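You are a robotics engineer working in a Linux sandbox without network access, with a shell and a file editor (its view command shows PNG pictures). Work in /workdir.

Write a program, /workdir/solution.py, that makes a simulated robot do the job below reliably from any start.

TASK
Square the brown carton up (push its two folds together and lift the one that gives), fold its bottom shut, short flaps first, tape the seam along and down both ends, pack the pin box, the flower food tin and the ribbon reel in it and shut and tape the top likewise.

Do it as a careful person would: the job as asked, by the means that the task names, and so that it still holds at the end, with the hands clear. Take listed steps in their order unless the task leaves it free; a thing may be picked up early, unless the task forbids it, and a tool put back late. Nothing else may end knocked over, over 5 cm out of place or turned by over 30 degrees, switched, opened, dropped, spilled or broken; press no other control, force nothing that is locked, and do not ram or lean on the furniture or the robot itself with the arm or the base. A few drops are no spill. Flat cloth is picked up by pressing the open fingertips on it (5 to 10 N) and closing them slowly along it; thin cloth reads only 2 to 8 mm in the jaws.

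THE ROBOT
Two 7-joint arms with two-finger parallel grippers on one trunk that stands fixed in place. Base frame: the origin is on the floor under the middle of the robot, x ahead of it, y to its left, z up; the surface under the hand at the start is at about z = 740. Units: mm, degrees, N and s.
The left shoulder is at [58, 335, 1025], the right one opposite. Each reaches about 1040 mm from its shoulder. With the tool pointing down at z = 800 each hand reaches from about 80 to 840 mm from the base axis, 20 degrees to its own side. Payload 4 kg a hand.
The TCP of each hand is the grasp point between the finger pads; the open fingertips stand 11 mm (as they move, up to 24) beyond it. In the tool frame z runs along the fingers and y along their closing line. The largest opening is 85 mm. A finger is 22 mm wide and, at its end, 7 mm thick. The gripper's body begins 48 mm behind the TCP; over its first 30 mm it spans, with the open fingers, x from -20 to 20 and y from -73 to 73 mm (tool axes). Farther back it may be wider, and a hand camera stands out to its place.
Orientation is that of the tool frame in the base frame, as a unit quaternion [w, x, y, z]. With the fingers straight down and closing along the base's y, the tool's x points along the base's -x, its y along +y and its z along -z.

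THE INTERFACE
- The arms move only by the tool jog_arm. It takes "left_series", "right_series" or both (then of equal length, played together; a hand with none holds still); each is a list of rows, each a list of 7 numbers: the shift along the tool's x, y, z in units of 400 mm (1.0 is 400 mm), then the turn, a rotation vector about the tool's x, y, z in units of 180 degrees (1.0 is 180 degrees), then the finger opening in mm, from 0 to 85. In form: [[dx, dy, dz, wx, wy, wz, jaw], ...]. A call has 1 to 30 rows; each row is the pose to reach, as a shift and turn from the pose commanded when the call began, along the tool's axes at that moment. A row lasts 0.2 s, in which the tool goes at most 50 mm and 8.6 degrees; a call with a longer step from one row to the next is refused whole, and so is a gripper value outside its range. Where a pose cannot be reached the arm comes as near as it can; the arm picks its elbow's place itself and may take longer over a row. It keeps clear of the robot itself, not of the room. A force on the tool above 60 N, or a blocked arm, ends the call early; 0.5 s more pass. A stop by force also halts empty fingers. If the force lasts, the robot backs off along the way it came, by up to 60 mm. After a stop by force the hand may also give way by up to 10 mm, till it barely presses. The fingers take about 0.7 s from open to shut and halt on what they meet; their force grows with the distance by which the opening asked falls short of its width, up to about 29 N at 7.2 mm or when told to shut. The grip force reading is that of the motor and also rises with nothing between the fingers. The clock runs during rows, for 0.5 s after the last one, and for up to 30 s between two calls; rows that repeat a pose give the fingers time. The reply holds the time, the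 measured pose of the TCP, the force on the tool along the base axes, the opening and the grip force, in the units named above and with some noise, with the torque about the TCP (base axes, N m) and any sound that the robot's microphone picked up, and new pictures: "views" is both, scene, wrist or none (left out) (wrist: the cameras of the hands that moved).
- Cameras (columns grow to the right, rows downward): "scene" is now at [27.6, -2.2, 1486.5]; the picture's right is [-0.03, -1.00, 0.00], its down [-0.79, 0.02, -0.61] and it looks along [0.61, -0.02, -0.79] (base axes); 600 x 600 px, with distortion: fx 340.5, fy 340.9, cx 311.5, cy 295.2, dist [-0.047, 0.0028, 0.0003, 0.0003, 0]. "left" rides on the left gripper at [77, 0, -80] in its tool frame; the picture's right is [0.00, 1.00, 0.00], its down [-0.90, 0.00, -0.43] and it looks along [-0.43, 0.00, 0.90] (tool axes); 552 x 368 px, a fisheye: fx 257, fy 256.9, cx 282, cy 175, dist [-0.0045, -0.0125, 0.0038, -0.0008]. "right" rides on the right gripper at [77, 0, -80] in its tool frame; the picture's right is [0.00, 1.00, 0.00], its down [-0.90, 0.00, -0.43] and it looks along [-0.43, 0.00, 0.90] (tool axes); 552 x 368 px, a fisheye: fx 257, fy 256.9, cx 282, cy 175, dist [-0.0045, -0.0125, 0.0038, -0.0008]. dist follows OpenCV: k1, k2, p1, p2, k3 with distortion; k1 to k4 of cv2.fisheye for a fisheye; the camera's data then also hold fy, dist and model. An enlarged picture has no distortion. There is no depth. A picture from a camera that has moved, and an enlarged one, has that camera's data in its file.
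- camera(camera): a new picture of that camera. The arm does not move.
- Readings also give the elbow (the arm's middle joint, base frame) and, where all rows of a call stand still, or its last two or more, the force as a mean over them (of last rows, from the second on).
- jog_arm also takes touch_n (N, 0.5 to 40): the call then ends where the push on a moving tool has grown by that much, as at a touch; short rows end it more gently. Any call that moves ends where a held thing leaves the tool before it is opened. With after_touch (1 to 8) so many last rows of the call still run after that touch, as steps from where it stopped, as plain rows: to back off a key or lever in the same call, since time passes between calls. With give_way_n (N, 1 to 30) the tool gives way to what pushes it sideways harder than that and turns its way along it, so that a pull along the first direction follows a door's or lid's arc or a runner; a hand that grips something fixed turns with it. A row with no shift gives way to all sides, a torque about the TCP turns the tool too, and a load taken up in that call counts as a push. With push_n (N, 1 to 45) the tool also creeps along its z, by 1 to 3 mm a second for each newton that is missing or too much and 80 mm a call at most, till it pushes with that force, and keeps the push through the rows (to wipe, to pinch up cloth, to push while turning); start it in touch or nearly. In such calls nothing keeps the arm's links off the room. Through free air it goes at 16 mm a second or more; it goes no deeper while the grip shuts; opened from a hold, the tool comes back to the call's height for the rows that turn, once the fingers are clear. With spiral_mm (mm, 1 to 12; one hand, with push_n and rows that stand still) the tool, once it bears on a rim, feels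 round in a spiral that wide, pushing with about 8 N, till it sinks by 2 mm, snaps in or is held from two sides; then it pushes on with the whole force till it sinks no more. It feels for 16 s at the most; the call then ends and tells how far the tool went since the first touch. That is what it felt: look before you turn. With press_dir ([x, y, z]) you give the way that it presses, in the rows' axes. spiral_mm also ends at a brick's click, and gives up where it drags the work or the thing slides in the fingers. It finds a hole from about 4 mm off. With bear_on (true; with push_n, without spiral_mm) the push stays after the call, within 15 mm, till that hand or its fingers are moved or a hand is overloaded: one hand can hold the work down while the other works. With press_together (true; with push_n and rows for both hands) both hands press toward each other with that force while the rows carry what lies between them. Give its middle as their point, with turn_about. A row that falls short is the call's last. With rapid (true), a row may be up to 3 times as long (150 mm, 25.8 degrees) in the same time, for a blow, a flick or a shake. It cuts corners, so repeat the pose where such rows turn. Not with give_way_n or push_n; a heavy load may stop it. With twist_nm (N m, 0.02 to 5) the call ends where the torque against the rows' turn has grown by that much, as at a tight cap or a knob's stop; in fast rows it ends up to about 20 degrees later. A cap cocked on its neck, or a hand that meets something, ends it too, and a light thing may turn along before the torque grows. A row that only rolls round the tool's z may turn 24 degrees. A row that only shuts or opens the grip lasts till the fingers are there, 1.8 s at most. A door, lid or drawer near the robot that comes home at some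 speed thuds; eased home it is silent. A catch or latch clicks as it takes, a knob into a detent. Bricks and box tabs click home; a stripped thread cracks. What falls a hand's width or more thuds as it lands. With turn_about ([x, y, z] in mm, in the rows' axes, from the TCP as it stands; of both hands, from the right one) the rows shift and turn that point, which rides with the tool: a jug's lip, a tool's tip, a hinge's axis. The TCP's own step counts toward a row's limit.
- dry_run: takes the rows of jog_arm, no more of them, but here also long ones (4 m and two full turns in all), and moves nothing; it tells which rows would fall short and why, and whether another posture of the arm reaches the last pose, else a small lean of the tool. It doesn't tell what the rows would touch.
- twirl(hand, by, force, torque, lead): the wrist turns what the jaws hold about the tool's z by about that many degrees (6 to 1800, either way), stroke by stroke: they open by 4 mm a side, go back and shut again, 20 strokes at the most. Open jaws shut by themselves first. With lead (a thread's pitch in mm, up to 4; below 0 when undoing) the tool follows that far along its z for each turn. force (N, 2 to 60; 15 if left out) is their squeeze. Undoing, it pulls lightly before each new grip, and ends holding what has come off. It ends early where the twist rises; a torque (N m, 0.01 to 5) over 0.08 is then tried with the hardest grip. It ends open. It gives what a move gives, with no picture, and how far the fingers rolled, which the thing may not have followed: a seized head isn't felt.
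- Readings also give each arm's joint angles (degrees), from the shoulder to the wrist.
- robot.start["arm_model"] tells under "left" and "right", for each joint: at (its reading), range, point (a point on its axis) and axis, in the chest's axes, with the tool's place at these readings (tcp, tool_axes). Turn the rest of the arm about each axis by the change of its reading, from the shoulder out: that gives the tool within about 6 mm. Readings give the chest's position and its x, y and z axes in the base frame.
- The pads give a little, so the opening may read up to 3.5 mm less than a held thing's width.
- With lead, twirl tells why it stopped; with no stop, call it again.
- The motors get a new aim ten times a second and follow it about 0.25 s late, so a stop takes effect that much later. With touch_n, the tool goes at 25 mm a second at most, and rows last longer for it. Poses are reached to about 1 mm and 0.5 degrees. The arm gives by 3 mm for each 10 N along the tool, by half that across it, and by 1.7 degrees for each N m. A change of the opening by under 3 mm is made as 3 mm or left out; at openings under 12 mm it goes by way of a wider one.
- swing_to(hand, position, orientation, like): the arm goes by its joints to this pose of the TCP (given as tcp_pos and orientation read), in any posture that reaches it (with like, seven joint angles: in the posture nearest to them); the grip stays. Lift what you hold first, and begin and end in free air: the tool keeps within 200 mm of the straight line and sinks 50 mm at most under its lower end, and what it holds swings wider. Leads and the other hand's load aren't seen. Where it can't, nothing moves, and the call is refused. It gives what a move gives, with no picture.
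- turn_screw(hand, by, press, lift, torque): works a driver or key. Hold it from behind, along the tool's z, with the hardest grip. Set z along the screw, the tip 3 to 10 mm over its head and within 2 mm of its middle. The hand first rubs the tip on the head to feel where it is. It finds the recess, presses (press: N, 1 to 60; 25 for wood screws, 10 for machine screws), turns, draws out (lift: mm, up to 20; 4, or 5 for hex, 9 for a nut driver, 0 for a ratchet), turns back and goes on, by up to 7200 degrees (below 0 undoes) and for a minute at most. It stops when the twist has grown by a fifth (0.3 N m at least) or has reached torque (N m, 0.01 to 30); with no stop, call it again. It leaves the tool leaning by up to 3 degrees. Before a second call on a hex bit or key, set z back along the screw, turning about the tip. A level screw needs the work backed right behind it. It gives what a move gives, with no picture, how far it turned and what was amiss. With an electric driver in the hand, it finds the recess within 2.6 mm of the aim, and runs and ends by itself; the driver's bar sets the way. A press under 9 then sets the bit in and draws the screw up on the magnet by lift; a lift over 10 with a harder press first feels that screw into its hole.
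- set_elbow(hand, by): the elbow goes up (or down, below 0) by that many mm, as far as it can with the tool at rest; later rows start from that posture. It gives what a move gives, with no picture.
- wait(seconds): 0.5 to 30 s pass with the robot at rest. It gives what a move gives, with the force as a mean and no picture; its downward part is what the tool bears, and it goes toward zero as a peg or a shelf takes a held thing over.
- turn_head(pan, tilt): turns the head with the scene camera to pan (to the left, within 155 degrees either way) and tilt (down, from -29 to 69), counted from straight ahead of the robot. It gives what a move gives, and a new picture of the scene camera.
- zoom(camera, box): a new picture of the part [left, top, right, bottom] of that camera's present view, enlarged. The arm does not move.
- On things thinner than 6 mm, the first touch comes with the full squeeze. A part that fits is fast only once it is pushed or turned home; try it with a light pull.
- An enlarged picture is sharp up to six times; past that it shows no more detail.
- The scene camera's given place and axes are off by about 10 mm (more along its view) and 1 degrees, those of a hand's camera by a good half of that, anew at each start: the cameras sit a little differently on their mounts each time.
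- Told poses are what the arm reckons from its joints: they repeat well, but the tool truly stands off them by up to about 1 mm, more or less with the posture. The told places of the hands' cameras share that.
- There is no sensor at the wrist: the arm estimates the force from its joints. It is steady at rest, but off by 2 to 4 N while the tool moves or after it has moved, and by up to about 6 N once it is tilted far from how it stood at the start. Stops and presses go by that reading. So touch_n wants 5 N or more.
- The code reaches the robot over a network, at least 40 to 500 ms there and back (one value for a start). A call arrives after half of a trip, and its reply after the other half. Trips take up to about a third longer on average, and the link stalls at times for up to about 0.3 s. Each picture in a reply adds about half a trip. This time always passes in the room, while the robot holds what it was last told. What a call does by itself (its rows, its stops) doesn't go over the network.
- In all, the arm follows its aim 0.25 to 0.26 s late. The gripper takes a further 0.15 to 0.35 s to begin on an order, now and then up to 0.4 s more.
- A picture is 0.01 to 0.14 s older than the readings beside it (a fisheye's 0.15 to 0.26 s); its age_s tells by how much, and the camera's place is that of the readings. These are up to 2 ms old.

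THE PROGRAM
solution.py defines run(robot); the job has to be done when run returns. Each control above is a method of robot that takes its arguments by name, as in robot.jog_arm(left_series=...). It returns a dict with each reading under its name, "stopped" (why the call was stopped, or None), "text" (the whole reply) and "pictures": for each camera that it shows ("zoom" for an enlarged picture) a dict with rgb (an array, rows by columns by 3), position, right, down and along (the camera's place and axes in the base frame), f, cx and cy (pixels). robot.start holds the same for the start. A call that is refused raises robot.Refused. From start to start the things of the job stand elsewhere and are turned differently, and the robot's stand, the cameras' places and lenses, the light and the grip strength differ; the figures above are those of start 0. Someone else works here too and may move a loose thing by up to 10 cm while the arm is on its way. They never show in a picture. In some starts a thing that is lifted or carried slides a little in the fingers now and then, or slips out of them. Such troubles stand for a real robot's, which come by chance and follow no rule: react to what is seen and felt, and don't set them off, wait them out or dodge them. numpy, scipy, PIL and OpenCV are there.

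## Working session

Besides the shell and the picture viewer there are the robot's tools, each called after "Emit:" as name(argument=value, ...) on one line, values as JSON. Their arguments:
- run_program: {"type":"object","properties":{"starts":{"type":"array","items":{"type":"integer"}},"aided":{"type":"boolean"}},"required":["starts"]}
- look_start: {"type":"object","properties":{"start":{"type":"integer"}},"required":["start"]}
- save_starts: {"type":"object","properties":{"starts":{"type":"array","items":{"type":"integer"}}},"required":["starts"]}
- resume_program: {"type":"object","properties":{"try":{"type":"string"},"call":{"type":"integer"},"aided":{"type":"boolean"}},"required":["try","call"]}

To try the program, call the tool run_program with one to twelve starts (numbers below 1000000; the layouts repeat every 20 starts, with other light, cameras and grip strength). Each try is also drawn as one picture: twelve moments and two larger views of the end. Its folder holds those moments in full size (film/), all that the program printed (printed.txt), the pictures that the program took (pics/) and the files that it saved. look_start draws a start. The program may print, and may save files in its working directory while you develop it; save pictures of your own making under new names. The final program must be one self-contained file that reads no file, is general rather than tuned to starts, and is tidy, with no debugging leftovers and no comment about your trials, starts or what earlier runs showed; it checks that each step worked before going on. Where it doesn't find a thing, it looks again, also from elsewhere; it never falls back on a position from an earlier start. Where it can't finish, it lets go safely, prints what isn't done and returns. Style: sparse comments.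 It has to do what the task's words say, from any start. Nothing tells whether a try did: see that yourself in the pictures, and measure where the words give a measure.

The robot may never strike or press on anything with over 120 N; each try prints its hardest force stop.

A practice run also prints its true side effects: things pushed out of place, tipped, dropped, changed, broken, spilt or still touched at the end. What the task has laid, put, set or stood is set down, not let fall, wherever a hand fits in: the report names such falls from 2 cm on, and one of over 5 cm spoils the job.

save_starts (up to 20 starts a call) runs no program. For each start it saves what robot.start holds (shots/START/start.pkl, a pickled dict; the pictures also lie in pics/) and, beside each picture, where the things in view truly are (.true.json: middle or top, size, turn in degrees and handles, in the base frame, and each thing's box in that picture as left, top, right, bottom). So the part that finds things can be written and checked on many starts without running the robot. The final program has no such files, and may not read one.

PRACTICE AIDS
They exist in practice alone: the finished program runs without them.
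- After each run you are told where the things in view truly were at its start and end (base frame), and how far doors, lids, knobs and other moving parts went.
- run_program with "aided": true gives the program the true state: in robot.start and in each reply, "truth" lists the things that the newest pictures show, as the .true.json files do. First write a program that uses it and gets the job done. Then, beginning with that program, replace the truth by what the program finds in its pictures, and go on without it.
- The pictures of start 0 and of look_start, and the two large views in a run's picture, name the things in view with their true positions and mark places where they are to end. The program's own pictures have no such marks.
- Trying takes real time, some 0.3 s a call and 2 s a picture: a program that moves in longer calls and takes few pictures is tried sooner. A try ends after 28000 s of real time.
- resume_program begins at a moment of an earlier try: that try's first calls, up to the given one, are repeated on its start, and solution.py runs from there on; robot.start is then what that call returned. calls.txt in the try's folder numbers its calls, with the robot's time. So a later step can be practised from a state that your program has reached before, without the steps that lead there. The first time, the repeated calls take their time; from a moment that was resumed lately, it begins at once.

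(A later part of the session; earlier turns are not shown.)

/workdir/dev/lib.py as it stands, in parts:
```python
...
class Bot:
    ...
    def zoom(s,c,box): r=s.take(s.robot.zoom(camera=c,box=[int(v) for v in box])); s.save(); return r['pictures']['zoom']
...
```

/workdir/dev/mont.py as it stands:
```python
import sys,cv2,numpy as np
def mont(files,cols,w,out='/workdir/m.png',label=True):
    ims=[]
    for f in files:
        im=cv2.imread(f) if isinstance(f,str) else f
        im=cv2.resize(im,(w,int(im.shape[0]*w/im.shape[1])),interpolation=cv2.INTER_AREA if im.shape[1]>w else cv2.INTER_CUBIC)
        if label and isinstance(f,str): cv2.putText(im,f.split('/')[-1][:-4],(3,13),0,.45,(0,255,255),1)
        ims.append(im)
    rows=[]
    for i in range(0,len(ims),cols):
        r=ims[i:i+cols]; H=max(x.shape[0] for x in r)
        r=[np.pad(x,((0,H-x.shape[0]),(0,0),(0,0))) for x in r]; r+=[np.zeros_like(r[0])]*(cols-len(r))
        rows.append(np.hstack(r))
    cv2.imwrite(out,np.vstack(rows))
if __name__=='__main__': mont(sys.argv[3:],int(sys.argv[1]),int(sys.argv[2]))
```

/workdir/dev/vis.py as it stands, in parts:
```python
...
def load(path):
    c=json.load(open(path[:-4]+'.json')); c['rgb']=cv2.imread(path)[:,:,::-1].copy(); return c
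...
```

Emit:
run_program(starts=[180,182,200,215,190,176,183,167,189])

```text
start 180: the program ran to its end; ended at 1074 s after 427 calls; force stops 0; side effects: none; picture: runs/087_start180/film.png
truly, at the start (base frame, mm): brown carton middle [439.0, -25.0, 742.0], turned -52.0 degrees; pin box middle [419.0, 228.0, 754.0], turned 4.0 degrees; brown carton inside top [404.0, -52.0, 813.0], turned -52.0 degrees; flower food tin middle [679.0, 79.0, 760.0], turned 15.0 degrees; ribbon reel middle [563.0, 179.0, 755.0], turned -91.0 degrees; brown carton back bottom flap middle [457.0, -188.0, 751.0], turned to 0.0 degrees (shut 90.0, open 0.0); brown carton back wall middle [525.0, -135.0, 751.0], turned to 178.0 degrees (shut 90.0, open 0.0); brown carton front bottom flap middle [371.0, -78.0, 742.0], turned to 0.0 degrees (shut 90.0, open 0.0); brown carton left bottom flap middle [355.0, -52.0, 748.0], turned to 0.0 degrees (shut 90.0, open 0.0); brown carton left top flap middle [485.0, 50.0, 748.0], turned to 0.0 degrees (shut 90.0, open 0.0); brown carton left wall middle [420.0, -1.0, 748.0], turned to 2.0 degrees (shut 90.0, open 0.0); brown carton back top flap middle [593.0, -81.0, 751.0], turned to 0.0 degrees (shut 90.0, open 0.0); brown carton front top flap middle [507.0, 29.0, 742.0], turned to 0.0 degrees (shut 90.0, open 0.0); red tape gun middle [548.0, -420.0, 769.0], turned 3.0 degrees
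truly, at the end (base frame, mm): brown carton middle [527.0, -206.0, 792.0], turned -169.0 degrees; pin box middle [453.0, -145.0, 761.0], turned 10.0 degrees; brown carton inside top [514.0, -136.0, 748.0], turned -169.0 degrees; flower food tin middle [519.0, -134.0, 765.0], turned 21.0 degrees; ribbon reel middle [581.0, -123.0, 762.0], turned -80.0 degrees; red tape gun middle [542.0, -419.0, 769.0], turned 4.0 degrees; orange napkin middle [424.0, -663.0, 760.0], its own corners [[451.0, -688.0, 745.0], [498.0, -729.0, 751.0], [360.0, -686.0, 753.0], [357.0, -595.0, 744.0]], 16% lying open; square dish middle [432.0, -660.0, 755.0], turned -90.0 degrees; brown carton front top flap middle [521.0, -171.0, 843.0], turned to 90.2 degrees (shut 90.0, open 0.0); brown carton right top flap middle [446.0, -147.0, 838.0], turned to 91.4 degrees (shut 90.0, open 0.0); brown carton right wall middle [411.0, -155.0, 792.0], turned to 87.2 degrees (shut 90.0, open 0.0); red rose middle [624.0, -615.0, 754.0], turned -63.0 degrees; brown carton back top flap middle [501.0, -101.0, 843.0], turned to 90.4 degrees (shut 90.0, open 0.0); brown carton left top flap middle [576.0, -126.0, 839.0], turned to 90.3 degrees (shut 90.0, open 0.0); taped posy middle [519.0, 676.0, 795.0], turned 90.0 degrees; brown carton front bottom flap middle [521.0, -171.0, 742.0], turned to 90.0 degrees (shut 90.0, open 0.0)
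truly, parts that move: brown carton back bottom flap turns from 90 (shut) to 0 (open) degrees: 0 at the start, 0 to 90.4 on the way, 90 at the end; brown carton back wall turns from 90 (shut) to 0 (open) degrees: 178 at the start, 45 to 178 on the way, 92.8 at the end; brown carton front bottom flap turns from 90 (shut) to 0 (open) degrees: 0 at the start, -0.1 to 90.4 on the way, 90 at the end; brown carton left bottom flap turns from 90 (shut) to 0 (open) degrees: 0 at the start, 0 to 154.1 on the way, 89.7 at the end; brown carton left top flap turns from 90 (shut) to 0 (open) degrees: 0 at the start, 0 to 148.6 on the way, 90.3 at the end; brown carton left wall turns from 90 (shut) to 0 (open) degrees: 2 at the start, 2 to 135 on the way, 87.2 at the end; brown carton back top flap turns from 90 (shut) to 0 (open) degrees: 0 at the start, -1.3 to 90.4 on the way, 90.4 at the end; brown carton front top flap turns from 90 (shut) to 0 (open) degrees: 0 at the start, 0 to 90.4 on the way, 90.2 at the end
Trying to tape the bottom: the tape does not cover the seam
Done: the carton is packed and taped shut.

start 182: the program ran to its end; ended at 838 s after 341 calls; force stops 0; side effects: none; picture: runs/087_start182/film.png
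truly, at the start (base frame, mm): brown carton middle [565.0, -100.0, 742.0], turned -99.0 degrees; pin box middle [639.0, 122.0, 754.0], turned 135.0 degrees; brown carton inside top [521.0, -94.0, 813.0], turned -99.0 degrees; flower food tin middle [490.0, 107.0, 760.0], turned -126.0 degrees; ribbon reel middle [401.0, 127.0, 755.0], turned 130.0 degrees; brown carton back bottom flap middle [459.0, -226.0, 751.0], turned to 0.0 degrees (shut 90.0, open 0.0); brown carton back wall middle [544.0, -239.0, 751.0], turned to 178.0 degrees (shut 90.0, open 0.0); brown carton back top flap middle [630.0, -251.0, 751.0], turned to 0.0 degrees (shut 90.0, open 0.0); brown carton front bottom flap middle [480.0, -87.0, 742.0], turned to 0.0 degrees (shut 90.0, open 0.0); brown carton left bottom flap middle [488.0, -58.0, 748.0], turned to 0.0 degrees (shut 90.0, open 0.0); brown carton left wall middle [570.0, -70.0, 748.0], turned to 2.0 degrees (shut 90.0, open 0.0); brown carton front top flap middle [650.0, -113.0, 742.0], turned to 0.0 degrees (shut 90.0, open 0.0); brown carton left top flap middle [651.0, -83.0, 748.0], turned to 0.0 degrees (shut 90.0, open 0.0); red tape gun middle [536.0, -480.0, 769.0], turned 8.0 degrees; carton leaflet middle [836.0, -218.0, 873.0], turned -86.0 degrees
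truly, at the end (base frame, mm): brown carton middle [528.0, -207.0, 792.0], turned -170.0 degrees; pin box middle [456.0, -148.0, 761.0], turned -168.0 degrees; brown carton inside top [515.0, -137.0, 748.0], turned -170.0 degrees; flower food tin middle [522.0, -136.0, 765.0], turned -116.0 degrees; ribbon reel middle [585.0, -124.0, 762.0], turned 140.0 degrees; red tape gun middle [522.0, -486.0, 769.0], turned 10.0 degrees; brown carton front top flap middle [521.0, -172.0, 843.0], turned to 90.3 degrees (shut 90.0, open 0.0); brown carton right top flap middle [448.0, -148.0, 839.0], turned to 90.7 degrees (shut 90.0, open 0.0); orange napkin middle [424.0, -713.0, 760.0], its own corners [[451.0, -738.0, 745.0], [498.0, -779.0, 751.0], [360.0, -736.0, 753.0], [357.0, -645.0, 744.0]], 16% lying open; taped posy middle [519.0, 626.0, 795.0], turned 90.0 degrees; square dish middle [432.0, -710.0, 755.0], turned -90.0 degrees; brown carton right wall middle [413.0, -155.0, 792.0], turned to 88.7 degrees (shut 90.0, open 0.0); short dinner candle middle [587.0, 625.0, 810.0], turned 90.0 degrees; brown carton back top flap middle [506.0, -101.0, 843.0], turned to 90.4 degrees (shut 90.0, open 0.0); brown carton left top flap middle [579.0, -126.0, 839.0], turned to 90.4 degrees (shut 90.0, open 0.0); brown carton front bottom flap middle [521.0, -172.0, 742.0], turned to 90.0 degrees (shut 90.0, open 0.0)
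truly, parts that move: brown carton back bottom flap turns from 90 (shut) to 0 (open) degrees: 0 at the start, 0 to 90.4 on the way, 90 at the end; brown carton back wall turns from 90 (shut) to 0 (open) degrees: 178 at the start, 45 to 178 on the way, 91.3 at the end; brown carton back top flap turns from 90 (shut) to 0 (open) degrees: 0 at the start, -0.7 to 90.4 on the way, 90.4 at the end; brown carton front bottom flap turns from 90 (shut) to 0 (open) degrees: 0 at the start, -0.3 to 90.4 on the way, 90 at the end; brown carton left bottom flap turns from 90 (shut) to 0 (open) degrees: 0 at the start, 0 to 157.9 on the way, 89.7 at the end; brown carton left wall turns from 90 (shut) to 0 (open) degrees: 2 at the start, 2 to 135 on the way, 88.7 at the end; brown carton front top flap turns from 90 (shut) to 0 (open) degrees: 0 at the start, -0.4 to 90.4 on the way, 90.3 at the end; brown carton left top flap turns from 90 (shut) to 0 (open) degrees: 0 at the start, 0 to 148.4 on the way, 90.4 at the end
Done: the carton is packed and taped shut.

start 200: the program ran to its end; ended at 938 s after 366 calls; force stops 0; side effects: none; picture: runs/087_start200/film.png
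truly, at the start (base frame, mm): brown carton middle [439.0, -25.0, 742.0], turned -52.0 degrees; pin box middle [419.0, 228.0, 754.0], turned 4.0 degrees; brown carton inside top [404.0, -52.0, 813.0], turned -52.0 degrees; flower food tin middle [679.0, 79.0, 760.0], turned 15.0 degrees; ribbon reel middle [563.0, 179.0, 755.0], turned -91.0 degrees; brown carton back wall middle [525.0, -135.0, 751.0], turned to 178.0 degrees (shut 90.0, open 0.0); brown carton back bottom flap middle [457.0, -188.0, 751.0], turned to 0.0 degrees (shut 90.0, open 0.0); brown carton back top flap middle [593.0, -81.0, 751.0], turned to 0.0 degrees (shut 90.0, open 0.0); brown carton front bottom flap middle [371.0, -78.0, 742.0], turned to 0.0 degrees (shut 90.0, open 0.0); brown carton left wall middle [420.0, -1.0, 748.0], turned to 2.0 degrees (shut 90.0, open 0.0); brown carton left bottom flap middle [355.0, -52.0, 748.0], turned to 0.0 degrees (shut 90.0, open 0.0); brown carton front top flap middle [507.0, 29.0, 742.0], turned to 0.0 degrees (shut 90.0, open 0.0); brown carton left top flap middle [485.0, 50.0, 748.0], turned to 0.0 degrees (shut 90.0, open 0.0); red tape gun middle [548.0, -420.0, 769.0], turned 3.0 degrees; carton leaflet middle [883.0, -95.0, 873.0], turned -89.0 degrees; short dinner candle middle [587.0, 675.0, 810.0], turned 90.0 degrees
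truly, at the end (base frame, mm): brown carton middle [524.0, -207.0, 792.0], turned -170.0 degrees; pin box middle [451.0, -147.0, 761.0], turned 10.0 degrees; brown carton inside top [512.0, -136.0, 748.0], turned -170.0 degrees; flower food tin middle [517.0, -133.0, 765.0], turned 24.0 degrees; ribbon reel middle [579.0, -122.0, 762.0], turned -81.0 degrees; red tape gun middle [548.0, -420.0, 769.0], turned 3.0 degrees; orange napkin middle [424.0, -663.0, 760.0], its own corners [[451.0, -688.0, 745.0], [498.0, -729.0, 751.0], [360.0, -686.0, 753.0], [357.0, -595.0, 744.0]], 16% lying open; square dish middle [432.0, -660.0, 755.0], turned -90.0 degrees; brown carton front top flap middle [518.0, -171.0, 843.0], turned to 90.3 degrees (shut 90.0, open 0.0); brown carton right top flap middle [443.0, -146.0, 838.0], turned to 92.3 degrees (shut 90.0, open 0.0); brown carton right wall middle [408.0, -154.0, 792.0], turned to 87.3 degrees (shut 90.0, open 0.0); red rose middle [624.0, -615.0, 754.0], turned -63.0 degrees; brown carton back top flap middle [499.0, -101.0, 843.0], turned to 90.4 degrees (shut 90.0, open 0.0); brown carton left top flap middle [574.0, -127.0, 839.0], turned to 90.5 degrees (shut 90.0, open 0.0); taped posy middle [519.0, 676.0, 795.0], turned 90.0 degrees; brown carton front bottom flap middle [518.0, -171.0, 742.0], turned to 90.0 degrees (shut 90.0, open 0.0)
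truly, parts that move: brown carton back wall turns from 90 (shut) to 0 (open) degrees: 178 at the start, 45 to 178 on the way, 92.7 at the end; brown carton back bottom flap turns from 90 (shut) to 0 (open) degrees: 0 at the start, 0 to 90.4 on the way, 90 at the end; brown carton back top flap turns from 90 (shut) to 0 (open) degrees: 0 at the start, -0.4 to 90.4 on the way, 90.4 at the end; brown carton front bottom flap turns from 90 (shut) to 0 (open) degrees: 0 at the start, 0 to 90.4 on the way, 90 at the end; brown carton left wall turns from 90 (shut) to 0 (open) degrees: 2 at the start, 2 to 135 on the way, 87.3 at the end; brown carton left bottom flap turns from 90 (shut) to 0 (open) degrees: 0 at the start, 0 to 151.1 on the way, 89.7 at the end; brown carton front top flap turns from 90 (shut) to 0 (open) degrees: 0 at the start, -0.2 to 90.4 on the way, 90.3 at the end; brown carton left top flap turns from 90 (shut) to 0 (open) degrees: 0 at the start, 0 to 147.4 on the way, 90.5 at the end
Done: the carton is packed and taped shut.

start 215: the program ran to its end; ended at 927 s after 357 calls; force stops 0; side effects: none; picture: runs/087_start215/film.png
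truly, at the start (base frame, mm): brown carton middle [456.0, -83.0, 742.0], turned -81.0 degrees; pin box middle [534.0, 169.0, 754.0], turned -51.0 degrees; brown carton inside top [412.0, -91.0, 813.0], turned -81.0 degrees; flower food tin middle [437.0, 76.0, 760.0], turned 175.0 degrees; ribbon reel middle [377.0, 152.0, 755.0], turned -99.0 degrees; brown carton back top flap middle [564.0, -207.0, 751.0], turned to 0.0 degrees (shut 90.0, open 0.0); brown carton back wall middle [478.0, -221.0, 751.0], turned to 178.0 degrees (shut 90.0, open 0.0); brown carton front top flap middle [541.0, -69.0, 742.0], turned to 0.0 degrees (shut 90.0, open 0.0); brown carton left top flap middle [532.0, -40.0, 748.0], turned to 0.0 degrees (shut 90.0, open 0.0); brown carton left wall middle [451.0, -54.0, 748.0], turned to 2.0 degrees (shut 90.0, open 0.0); brown carton back bottom flap middle [393.0, -235.0, 751.0], turned to 0.0 degrees (shut 90.0, open 0.0); brown carton front bottom flap middle [370.0, -97.0, 742.0], turned to 0.0 degrees (shut 90.0, open 0.0); brown carton left bottom flap middle [369.0, -67.0, 748.0], turned to 0.0 degrees (shut 90.0, open 0.0); carton leaflet middle [833.0, -42.0, 873.0], turned -96.0 degrees; red tape gun middle [620.0, -481.0, 769.0], turned 2.0 degrees
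truly, at the end (base frame, mm): brown carton middle [527.0, -206.0, 792.0], turned -170.0 degrees; pin box middle [454.0, -147.0, 761.0], turned 9.0 degrees; brown carton inside top [515.0, -136.0, 748.0], turned -170.0 degrees; flower food tin middle [520.0, -136.0, 765.0], turned -177.0 degrees; ribbon reel middle [579.0, -126.0, 762.0], turned -105.0 degrees; red tape gun middle [611.0, -488.0, 769.0], turned 6.0 degrees; brown carton front top flap middle [521.0, -171.0, 843.0], turned to 90.2 degrees (shut 90.0, open 0.0); brown carton right top flap middle [446.0, -146.0, 839.0], turned to 90.0 degrees (shut 90.0, open 0.0); orange napkin middle [424.0, -713.0, 760.0], its own corners [[450.0, -739.0, 745.0], [498.0, -779.0, 751.0], [360.0, -737.0, 753.0], [356.0, -645.0, 744.0]], 16% lying open; taped posy middle [519.0, 625.0, 795.0], turned 90.0 degrees; square dish middle [432.0, -710.0, 755.0], turned -90.0 degrees; brown carton right wall middle [411.0, -153.0, 792.0], turned to 87.2 degrees (shut 90.0, open 0.0); short dinner candle middle [587.0, 625.0, 810.0], turned 90.0 degrees; brown carton back top flap middle [502.0, -101.0, 843.0], turned to 90.3 degrees (shut 90.0, open 0.0); brown carton left top flap middle [577.0, -127.0, 839.0], turned to 90.2 degrees (shut 90.0, open 0.0); brown carton front bottom flap middle [521.0, -171.0, 742.0], turned to 90.0 degrees (shut 90.0, open 0.0)
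truly, parts that move: brown carton back top flap turns from 90 (shut) to 0 (open) degrees: 0 at the start, -0.9 to 90.4 on the way, 90.3 at the end; brown carton back wall turns from 90 (shut) to 0 (open) degrees: 178 at the start, 45 to 178 on the way, 92.8 at the end; brown carton front top flap turns from 90 (shut) to 0 (open) degrees: 0 at the start, -0.4 to 90.3 on the way, 90.2 at the end; brown carton left top flap turns from 90 (shut) to 0 (open) degrees: 0 at the start, 0 to 146.8 on the way, 90.2 at the end; brown carton left wall turns from 90 (shut) to 0 (open) degrees: 2 at the start, 2 to 135 on the way, 87.2 at the end; brown carton back bottom flap turns from 90 (shut) to 0 (open) degrees: 0 at the start, 0 to 90.4 on the way, 90 at the end; brown carton front bottom flap turns from 90 (shut) to 0 (open) degrees: 0 at the start, 0 to 90.4 on the way, 90 at the end; brown carton left bottom flap turns from 90 (shut) to 0 (open) degrees: 0 at the start, 0 to 145.1 on the way, 89.7 at the end
Done: the carton is packed and taped shut.

start 190: the program ran to its end; ended at 850 s after 350 calls; force stops 0; side effects: none; picture: runs/087_start190/film.png
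truly, at the start (base frame, mm): brown carton middle [533.0, 16.0, 742.0], turned -118.0 degrees; pin box middle [689.0, 220.0, 754.0], turned -55.0 degrees; brown carton inside top [494.0, 37.0, 813.0], turned -118.0 degrees; flower food tin middle [578.0, 237.0, 760.0], turned -160.0 degrees; ribbon reel middle [433.0, 223.0, 755.0], turned 64.0 degrees; brown carton back wall middle [468.0, -108.0, 751.0], turned to 178.0 degrees (shut 90.0, open 0.0); brown carton back bottom flap middle [392.0, -68.0, 751.0], turned to 0.0 degrees (shut 90.0, open 0.0); brown carton back top flap middle [545.0, -148.0, 751.0], turned to 0.0 degrees (shut 90.0, open 0.0); brown carton front bottom flap middle [457.0, 56.0, 742.0], turned to 0.0 degrees (shut 90.0, open 0.0); brown carton left wall middle [547.0, 43.0, 748.0], turned to 2.0 degrees (shut 90.0, open 0.0); brown carton left bottom flap middle [474.0, 81.0, 748.0], turned to 0.0 degrees (shut 90.0, open 0.0); brown carton front top flap middle [610.0, -24.0, 742.0], turned to 0.0 degrees (shut 90.0, open 0.0); brown carton left top flap middle [620.0, 5.0, 748.0], turned to 0.0 degrees (shut 90.0, open 0.0); taped posy middle [519.0, 675.0, 795.0], turned 90.0 degrees; short dinner candle middle [587.0, 675.0, 810.0], turned 90.0 degrees; short dinner candle middle [655.0, 675.0, 810.0], turned 90.0 degrees
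truly, at the end (base frame, mm): brown carton middle [528.0, -207.0, 792.0], turned -170.0 degrees; pin box middle [456.0, -147.0, 761.0], turned 12.0 degrees; brown carton inside top [515.0, -136.0, 748.0], turned -170.0 degrees; flower food tin middle [522.0, -135.0, 765.0], turned -150.0 degrees; ribbon reel middle [583.0, -124.0, 762.0], turned 59.0 degrees; red tape gun middle [503.0, -438.0, 769.0], turned -12.0 degrees; orange napkin middle [424.0, -663.0, 760.0], its own corners [[450.0, -689.0, 745.0], [498.0, -729.0, 751.0], [360.0, -687.0, 753.0], [356.0, -595.0, 744.0]], 16% lying open; square dish middle [432.0, -660.0, 755.0], turned -90.0 degrees; brown carton front top flap middle [522.0, -171.0, 843.0], turned to 90.2 degrees (shut 90.0, open 0.0); brown carton right top flap middle [447.0, -146.0, 839.0], turned to 90.0 degrees (shut 90.0, open 0.0); brown carton right wall middle [412.0, -154.0, 792.0], turned to 87.3 degrees (shut 90.0, open 0.0); red rose middle [624.0, -616.0, 754.0], turned -63.0 degrees; brown carton back top flap middle [503.0, -101.0, 843.0], turned to 90.4 degrees (shut 90.0, open 0.0); brown carton left top flap middle [578.0, -127.0, 839.0], turned to 90.2 degrees (shut 90.0, open 0.0); taped posy middle [519.0, 675.0, 795.0], turned 90.0 degrees; brown carton front bottom flap middle [522.0, -171.0, 742.0], turned to 90.0 degrees (shut 90.0, open 0.0)
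truly, parts that move: brown carton back wall turns from 90 (shut) to 0 (open) degrees: 178 at the start, 45 to 178 on the way, 92.7 at the end; brown carton back bottom flap turns from 90 (shut) to 0 (open) degrees: 0 at the start, 0 to 90.3 on the way, 90 at the end; brown carton back top flap turns from 90 (shut) to 0 (open) degrees: 0 at the start, -1.4 to 90.4 on the way, 90.4 at the end; brown carton front bottom flap turns from 90 (shut) to 0 (open) degrees: 0 at the start, 0 to 90.3 on the way, 90 at the end; brown carton left wall turns from 90 (shut) to 0 (open) degrees: 2 at the start, 2 to 135 on the way, 87.3 at the end; brown carton left bottom flap turns from 90 (shut) to 0 (open) degrees: 0 at the start, 0 to 147.4 on the way, 89.7 at the end; brown carton front top flap turns from 90 (shut) to 0 (open) degrees: 0 at the start, -0.2 to 90.3 on the way, 90.2 at the end; brown carton left top flap turns from 90 (shut) to 0 (open) degrees: 0 at the start, 0 to 147.9 on the way, 90.2 at the end
Done: the carton is packed and taped shut.

start 176: the program ran to its end; ended at 970 s after 398 calls; force stops 0; side effects: none; picture: runs/087_start176/film.png
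truly, at the start (base frame, mm): brown carton middle [511.0, -84.0, 742.0], turned -83.0 degrees; pin box middle [443.0, 114.0, 754.0], turned -156.0 degrees; brown carton inside top [467.0, -89.0, 813.0], turned -83.0 degrees; flower food tin middle [543.0, 85.0, 760.0], turned -176.0 degrees; ribbon reel middle [601.0, 239.0, 755.0], turned -6.0 degrees; brown carton back wall middle [528.0, -223.0, 751.0], turned to 178.0 degrees (shut 90.0, open 0.0); brown carton back bottom flap middle [442.0, -233.0, 751.0], turned to 0.0 degrees (shut 90.0, open 0.0); red tape gun middle [515.0, -395.0, 769.0], turned 16.0 degrees; brown carton back top flap middle [614.0, -212.0, 751.0], turned to 0.0 degrees (shut 90.0, open 0.0); brown carton front bottom flap middle [426.0, -94.0, 742.0], turned to 0.0 degrees (shut 90.0, open 0.0); brown carton left bottom flap middle [426.0, -64.0, 748.0], turned to 0.0 degrees (shut 90.0, open 0.0); brown carton left wall middle [508.0, -54.0, 748.0], turned to 2.0 degrees (shut 90.0, open 0.0); brown carton front top flap middle [597.0, -73.0, 742.0], turned to 0.0 degrees (shut 90.0, open 0.0); brown carton left top flap middle [589.0, -44.0, 748.0], turned to 0.0 degrees (shut 90.0, open 0.0); carton leaflet middle [780.0, -33.0, 873.0], turned -92.0 degrees
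truly, at the end (base frame, mm): brown carton middle [487.0, -206.0, 792.0], turned -170.0 degrees; pin box middle [414.0, -146.0, 761.0], turned -170.0 degrees; brown carton inside top [475.0, -136.0, 748.0], turned -170.0 degrees; flower food tin middle [481.0, -134.0, 765.0], turned -166.0 degrees; ribbon reel middle [543.0, -123.0, 762.0], turned 3.0 degrees; red tape gun middle [502.0, -390.0, 769.0], turned 18.0 degrees; orange napkin middle [424.0, -663.0, 760.0], its own corners [[451.0, -688.0, 745.0], [498.0, -729.0, 751.0], [360.0, -686.0, 753.0], [357.0, -595.0, 744.0]], 16% lying open; brown carton front top flap middle [481.0, -171.0, 843.0], turned to 90.3 degrees (shut 90.0, open 0.0); square dish middle [432.0, -660.0, 755.0], turned -90.0 degrees; brown carton right top flap middle [406.0, -146.0, 839.0], turned to 90.8 degrees (shut 90.0, open 0.0); brown carton right wall middle [371.0, -153.0, 792.0], turned to 87.2 degrees (shut 90.0, open 0.0); brown carton left top flap middle [537.0, -126.0, 839.0], turned to 90.2 degrees (shut 90.0, open 0.0); red rose middle [624.0, -615.0, 754.0], turned -63.0 degrees; brown carton back top flap middle [462.0, -101.0, 843.0], turned to 90.4 degrees (shut 90.0, open 0.0); taped posy middle [519.0, 676.0, 795.0], turned 90.0 degrees; brown carton front bottom flap middle [481.0, -171.0, 742.0], turned to 90.0 degrees (shut 90.0, open 0.0)
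truly, parts that move: brown carton back wall turns from 90 (shut) to 0 (open) degrees: 178 at the start, 45 to 178 on the way, 92.8 at the end; brown carton back bottom flap turns from 90 (shut) to 0 (open) degrees: 0 at the start, 0 to 90.3 on the way, 90 at the end; brown carton back top flap turns from 90 (shut) to 0 (open) degrees: 0 at the start, -1.1 to 90.4 on the way, 90.4 at the end; brown carton front bottom flap turns from 90 (shut) to 0 (open) degrees: 0 at the start, 0 to 90.3 on the way, 90 at the end; brown carton left bottom flap turns from 90 (shut) to 0 (open) degrees: 0 at the start, 0 to 150.5 on the way, 89.7 at the end; brown carton left wall turns from 90 (shut) to 0 (open) degrees: 2 at the start, 2 to 135 on the way, 87.2 at the end; brown carton front top flap turns from 90 (shut) to 0 (open) degrees: 0 at the start, 0 to 90.4 on the way, 90.3 at the end; brown carton left top flap turns from 90 (shut) to 0 (open) degrees: 0 at the start, 0 to 149.5 on the way, 90.2 at the end
Done: the carton is packed and taped shut.

start 183: the program ran to its end; ended at 909 s after 381 calls; force stops 0; side effects: none; picture: runs/087_start183/film.png
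truly, at the start (base frame, mm): pin box middle [744.0, 79.0, 754.0], turned 94.0 degrees; brown carton inside top [593.0, -104.0, 813.0], turned -137.0 degrees; flower food tin middle [567.0, 114.0, 760.0], turned 166.0 degrees; ribbon reel middle [423.0, 131.0, 755.0], turned 137.0 degrees; brown carton back wall middle [521.0, -232.0, 751.0], turned to 178.0 degrees (shut 90.0, open 0.0); brown carton back bottom flap middle [462.0, -169.0, 751.0], turned to 0.0 degrees (shut 90.0, open 0.0); brown carton back top flap middle [580.0, -295.0, 751.0], turned to 0.0 degrees (shut 90.0, open 0.0); brown carton front bottom flap middle [564.0, -73.0, 742.0], turned to 0.0 degrees (shut 90.0, open 0.0); brown carton left wall middle [645.0, -116.0, 748.0], turned to 2.0 degrees (shut 90.0, open 0.0); brown carton front top flap middle [682.0, -199.0, 742.0], turned to 0.0 degrees (shut 90.0, open 0.0); brown carton left bottom flap middle [589.0, -56.0, 748.0], turned to 0.0 degrees (shut 90.0, open 0.0); brown carton left top flap middle [701.0, -176.0, 748.0], turned to 0.0 degrees (shut 90.0, open 0.0); red tape gun middle [676.0, -522.0, 769.0], turned -1.0 degrees; carton leaflet middle [883.0, -215.0, 873.0], turned -93.0 degrees
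truly, at the end (base frame, mm): brown carton middle [526.0, -207.0, 792.0], turned -170.0 degrees; pin box middle [456.0, -147.0, 761.0], turned 8.0 degrees; brown carton inside top [514.0, -136.0, 748.0], turned -170.0 degrees; flower food tin middle [522.0, -135.0, 765.0], turned 177.0 degrees; ribbon reel middle [584.0, -126.0, 762.0], turned 146.0 degrees; brown carton front top flap middle [520.0, -172.0, 843.0], turned to 90.3 degrees (shut 90.0, open 0.0); taped posy middle [569.0, 576.0, 795.0], turned 90.0 degrees; brown carton right top flap middle [447.0, -147.0, 839.0], turned to 90.8 degrees (shut 90.0, open 0.0); red tape gun middle [665.0, -537.0, 769.0], turned -6.0 degrees; short dinner candle middle [637.0, 575.0, 810.0], turned 90.0 degrees; brown carton right wall middle [412.0, -154.0, 792.0], turned to 88.0 degrees (shut 90.0, open 0.0); brown carton back top flap middle [504.0, -102.0, 843.0], turned to 90.4 degrees (shut 90.0, open 0.0); brown carton left top flap middle [578.0, -127.0, 839.0], turned to 90.4 degrees (shut 90.0, open 0.0); orange napkin middle [474.0, -763.0, 760.0], its own corners [[501.0, -788.0, 745.0], [548.0, -829.0, 751.0], [410.0, -786.0, 753.0], [407.0, -695.0, 744.0]], 16% lying open; square dish middle [482.0, -760.0, 755.0], turned -90.0 degrees; candle holder block middle [637.0, 575.0, 755.0], turned -90.0 degrees
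truly, parts that move: brown carton back wall turns from 90 (shut) to 0 (open) degrees: 178 at the start, 45 to 178 on the way, 92 at the end; brown carton back bottom flap turns from 90 (shut) to 0 (open) degrees: 0 at the start, 0 to 90.5 on the way, 90 at the end; brown carton back top flap turns from 90 (shut) to 0 (open) degrees: 0 at the start, -1.1 to 90.4 on the way, 90.4 at the end; brown carton front bottom flap turns from 90 (shut) to 0 (open) degrees: 0 at the start, 0 to 90.4 on the way, 90 at the end; brown carton left wall turns from 90 (shut) to 0 (open) degrees: 2 at the start, 2 to 135 on the way, 88 at the end; brown carton front top flap turns from 90 (shut) to 0 (open) degrees: 0 at the start, -0.2 to 90.4 on the way, 90.3 at the end; brown carton left bottom flap turns from 90 (shut) to 0 (open) degrees: 0 at the start, 0 to 142 on the way, 89.7 at the end; brown carton left top flap turns from 90 (shut) to 0 (open) degrees: 0 at the start, 0 to 148.3 on the way, 90.4 at the end
Trying to square the carton up: the folds are not between the hands
Done: the carton is packed and taped shut.

start 167: the program ran to its end; ended at 888 s after 356 calls; force stops 0; side effects: none; picture: runs/087_start167/film.png
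truly, at the start (base frame, mm): brown carton middle [461.0, -122.0, 742.0], turned -99.0 degrees; pin box middle [606.0, 139.0, 754.0], turned 51.0 degrees; brown carton inside top [417.0, -115.0, 813.0], turned -99.0 degrees; flower food tin middle [494.0, 133.0, 760.0], turned 37.0 degrees; ribbon reel middle [386.0, 126.0, 755.0], turned 124.0 degrees; brown carton back top flap middle [524.0, -274.0, 751.0], turned to 0.0 degrees (shut 90.0, open 0.0); brown carton back wall middle [438.0, -260.0, 751.0], turned to 178.0 degrees (shut 90.0, open 0.0); brown carton front top flap middle [546.0, -136.0, 742.0], turned to 0.0 degrees (shut 90.0, open 0.0); brown carton left top flap middle [547.0, -106.0, 748.0], turned to 0.0 degrees (shut 90.0, open 0.0); brown carton left wall middle [466.0, -93.0, 748.0], turned to 2.0 degrees (shut 90.0, open 0.0); brown carton back bottom flap middle [353.0, -246.0, 751.0], turned to 0.0 degrees (shut 90.0, open 0.0); brown carton front bottom flap middle [376.0, -108.0, 742.0], turned to 0.0 degrees (shut 90.0, open 0.0); brown carton left bottom flap middle [385.0, -79.0, 748.0], turned to 0.0 degrees (shut 90.0, open 0.0); carton leaflet middle [787.0, -129.0, 873.0], turned -89.0 degrees; red tape gun middle [554.0, -464.0, 769.0], turned 14.0 degrees
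truly, at the end (base frame, mm): brown carton middle [495.0, -206.0, 792.0], turned -170.0 degrees; pin box middle [422.0, -146.0, 761.0], turned 10.0 degrees; brown carton inside top [482.0, -135.0, 748.0], turned -170.0 degrees; flower food tin middle [489.0, -134.0, 765.0], turned 52.0 degrees; ribbon reel middle [551.0, -123.0, 762.0], turned 134.0 degrees; red tape gun middle [565.0, -466.0, 769.0], turned 14.0 degrees; brown carton front top flap middle [489.0, -171.0, 843.0], turned to 90.3 degrees (shut 90.0, open 0.0); brown carton right top flap middle [414.0, -146.0, 839.0], turned to 90.0 degrees (shut 90.0, open 0.0); orange napkin middle [424.0, -713.0, 760.0], its own corners [[451.0, -738.0, 745.0], [498.0, -779.0, 751.0], [360.0, -736.0, 753.0], [357.0, -645.0, 744.0]], 16% lying open; taped posy middle [519.0, 626.0, 795.0], turned 90.0 degrees; square dish middle [432.0, -710.0, 755.0], turned -90.0 degrees; brown carton right wall middle [379.0, -153.0, 792.0], turned to 87.3 degrees (shut 90.0, open 0.0); short dinner candle middle [587.0, 625.0, 810.0], turned 90.0 degrees; brown carton left top flap middle [545.0, -126.0, 839.0], turned to 90.1 degrees (shut 90.0, open 0.0); brown carton back top flap middle [470.0, -101.0, 843.0], turned to 90.3 degrees (shut 90.0, open 0.0); brown carton front bottom flap middle [489.0, -171.0, 742.0], turned to 90.0 degrees (shut 90.0, open 0.0)
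truly, parts that move: brown carton back top flap turns from 90 (shut) to 0 (open) degrees: 0 at the start, -0.8 to 90.4 on the way, 90.3 at the end; brown carton back wall turns from 90 (shut) to 0 (open) degrees: 178 at the start, 45 to 178 on the way, 92.7 at the end; brown carton front top flap turns from 90 (shut) to 0 (open) degrees: 0 at the start, 0 to 90.3 on the way, 90.3 at the end; brown carton left top flap turns from 90 (shut) to 0 (open) degrees: 0 at the start, 0 to 149.5 on the way, 90.1 at the end; brown carton left wall turns from 90 (shut) to 0 (open) degrees: 2 at the start, 2 to 135 on the way, 87.3 at the end; brown carton back bottom flap turns from 90 (shut) to 0 (open) degrees: 0 at the start, 0 to 90.4 on the way, 90 at the end; brown carton front bottom flap turns from 90 (shut) to 0 (open) degrees: 0 at the start, 0 to 90.4 on the way, 90 at the end; brown carton left bottom flap turns from 90 (shut) to 0 (open) degrees: 0 at the start, 0 to 148.4 on the way, 89.7 at the end
Done: the carton is packed and taped shut.

start 189: the program ran to its end; ended at 909 s after 395 calls; force stops 0; side effects: none; picture: runs/087_start189/film.png
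truly, at the start (base frame, mm): brown carton middle [481.0, -47.0, 742.0], turned -107.0 degrees; pin box middle [618.0, 125.0, 754.0], turned -50.0 degrees; brown carton inside top [439.0, -34.0, 813.0], turned -107.0 degrees; flower food tin middle [466.0, 131.0, 760.0], turned 83.0 degrees; ribbon reel middle [374.0, 197.0, 755.0], turned -62.0 degrees; brown carton back top flap middle [523.0, -206.0, 751.0], turned to 0.0 degrees (shut 90.0, open 0.0); brown carton front top flap middle [564.0, -73.0, 742.0], turned to 0.0 degrees (shut 90.0, open 0.0); brown carton left top flap middle [569.0, -43.0, 748.0], turned to 0.0 degrees (shut 90.0, open 0.0); brown carton back wall middle [440.0, -181.0, 751.0], turned to 178.0 degrees (shut 90.0, open 0.0); brown carton left wall middle [490.0, -18.0, 748.0], turned to 2.0 degrees (shut 90.0, open 0.0); brown carton back bottom flap middle [358.0, -156.0, 751.0], turned to 0.0 degrees (shut 90.0, open 0.0); brown carton front bottom flap middle [399.0, -22.0, 742.0], turned to 0.0 degrees (shut 90.0, open 0.0); brown carton left bottom flap middle [412.0, 6.0, 748.0], turned to 0.0 degrees (shut 90.0, open 0.0); carton leaflet middle [845.0, -109.0, 873.0], turned -92.0 degrees; red tape gun middle [499.0, -430.0, 769.0], turned 12.0 degrees
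truly, at the end (base frame, mm): brown carton middle [529.0, -205.0, 792.0], turned -171.0 degrees; pin box middle [456.0, -143.0, 761.0], turned -171.0 degrees; brown carton inside top [517.0, -134.0, 748.0], turned -171.0 degrees; flower food tin middle [521.0, -132.0, 765.0], turned 92.0 degrees; ribbon reel middle [585.0, -121.0, 762.0], turned -92.0 degrees; red tape gun middle [501.0, -433.0, 769.0], turned 11.0 degrees; orange napkin middle [424.0, -663.0, 760.0], its own corners [[450.0, -689.0, 745.0], [498.0, -729.0, 751.0], [360.0, -687.0, 753.0], [356.0, -595.0, 744.0]], 16% lying open; square dish middle [432.0, -660.0, 755.0], turned -90.0 degrees; brown carton front top flap middle [523.0, -170.0, 843.0], turned to 90.3 degrees (shut 90.0, open 0.0); brown carton right top flap middle [448.0, -144.0, 838.0], turned to 91.9 degrees (shut 90.0, open 0.0); brown carton right wall middle [413.0, -151.0, 792.0], turned to 87.3 degrees (shut 90.0, open 0.0); red rose middle [624.0, -616.0, 754.0], turned -63.0 degrees; brown carton back top flap middle [505.0, -100.0, 843.0], turned to 90.4 degrees (shut 90.0, open 0.0); brown carton left top flap middle [579.0, -125.0, 839.0], turned to 90.5 degrees (shut 90.0, open 0.0); taped posy middle [519.0, 675.0, 795.0], turned 90.0 degrees; brown carton front bottom flap middle [523.0, -170.0, 742.0], turned to 90.0 degrees (shut 90.0, open 0.0)
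truly, parts that move: brown carton back top flap turns from 90 (shut) to 0 (open) degrees: 0 at the start, -0.6 to 90.4 on the way, 90.4 at the end; brown carton front top flap turns from 90 (shut) to 0 (open) degrees: 0 at the start, -0.1 to 90.4 on the way, 90.3 at the end; brown carton left top flap turns from 90 (shut) to 0 (open) degrees: 0 at the start, 0 to 148.5 on the way, 90.5 at the end; brown carton back wall turns from 90 (shut) to 0 (open) degrees: 178 at the start, 45 to 178 on the way, 92.7 at the end; brown carton left wall turns from 90 (shut) to 0 (open) degrees: 2 at the start, 2 to 135 on the way, 87.3 at the end; brown carton back bottom flap turns from 90 (shut) to 0 (open) degrees: 0 at the start, 0 to 90.4 on the way, 90 at the end; brown carton front bottom flap turns from 90 (shut) to 0 (open) degrees: 0 at the start, 0 to 90.4 on the way, 90 at the end; brown carton left bottom flap turns from 90 (shut) to 0 (open) degrees: 0 at the start, 0 to 153.9 on the way, 89.7 at the end
Trying to pack the pin box: the pin box is not in the fingers
Done: the carton is packed and taped shut.
```

```bash
cd /workdir; cat > dev/endcheck.py <<'EOF'
import sys,glob,json,cv2,numpy as np
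from mont import mont
ims=[]
for d in sys.argv[1:]:
    z=sorted(glob.glob(d+'/pics/*zoom.png'))
    meta=[json.load(open(f[:-4]+'.json')) for f in z]
    hand=[i for i,m in enumerate(meta) if m['position'][0]>200 and i>20]
    first=hand[0]; k=first
    # the bottom's pictures come before the three that precede the first look into the carton
    pick=[z[first-7],z[first-4],z[hand[-1]],z[-1]]
    for f in pick:
        im=cv2.resize(cv2.imread(f),(200,200),interpolation=cv2.INTER_AREA); cv2.putText(im,d[-3:]+':'+f[-12:-9],(3,13),0,.45,(0,255,255),1); ims.append(im)
mont(ims,8,200)
EOF
cd dev; python3 endcheck.py $(for s in 180 182 200 215 190 176 183 167 189; do echo /workdir/runs/087_start$s; done)
```

```text
(no output)
```

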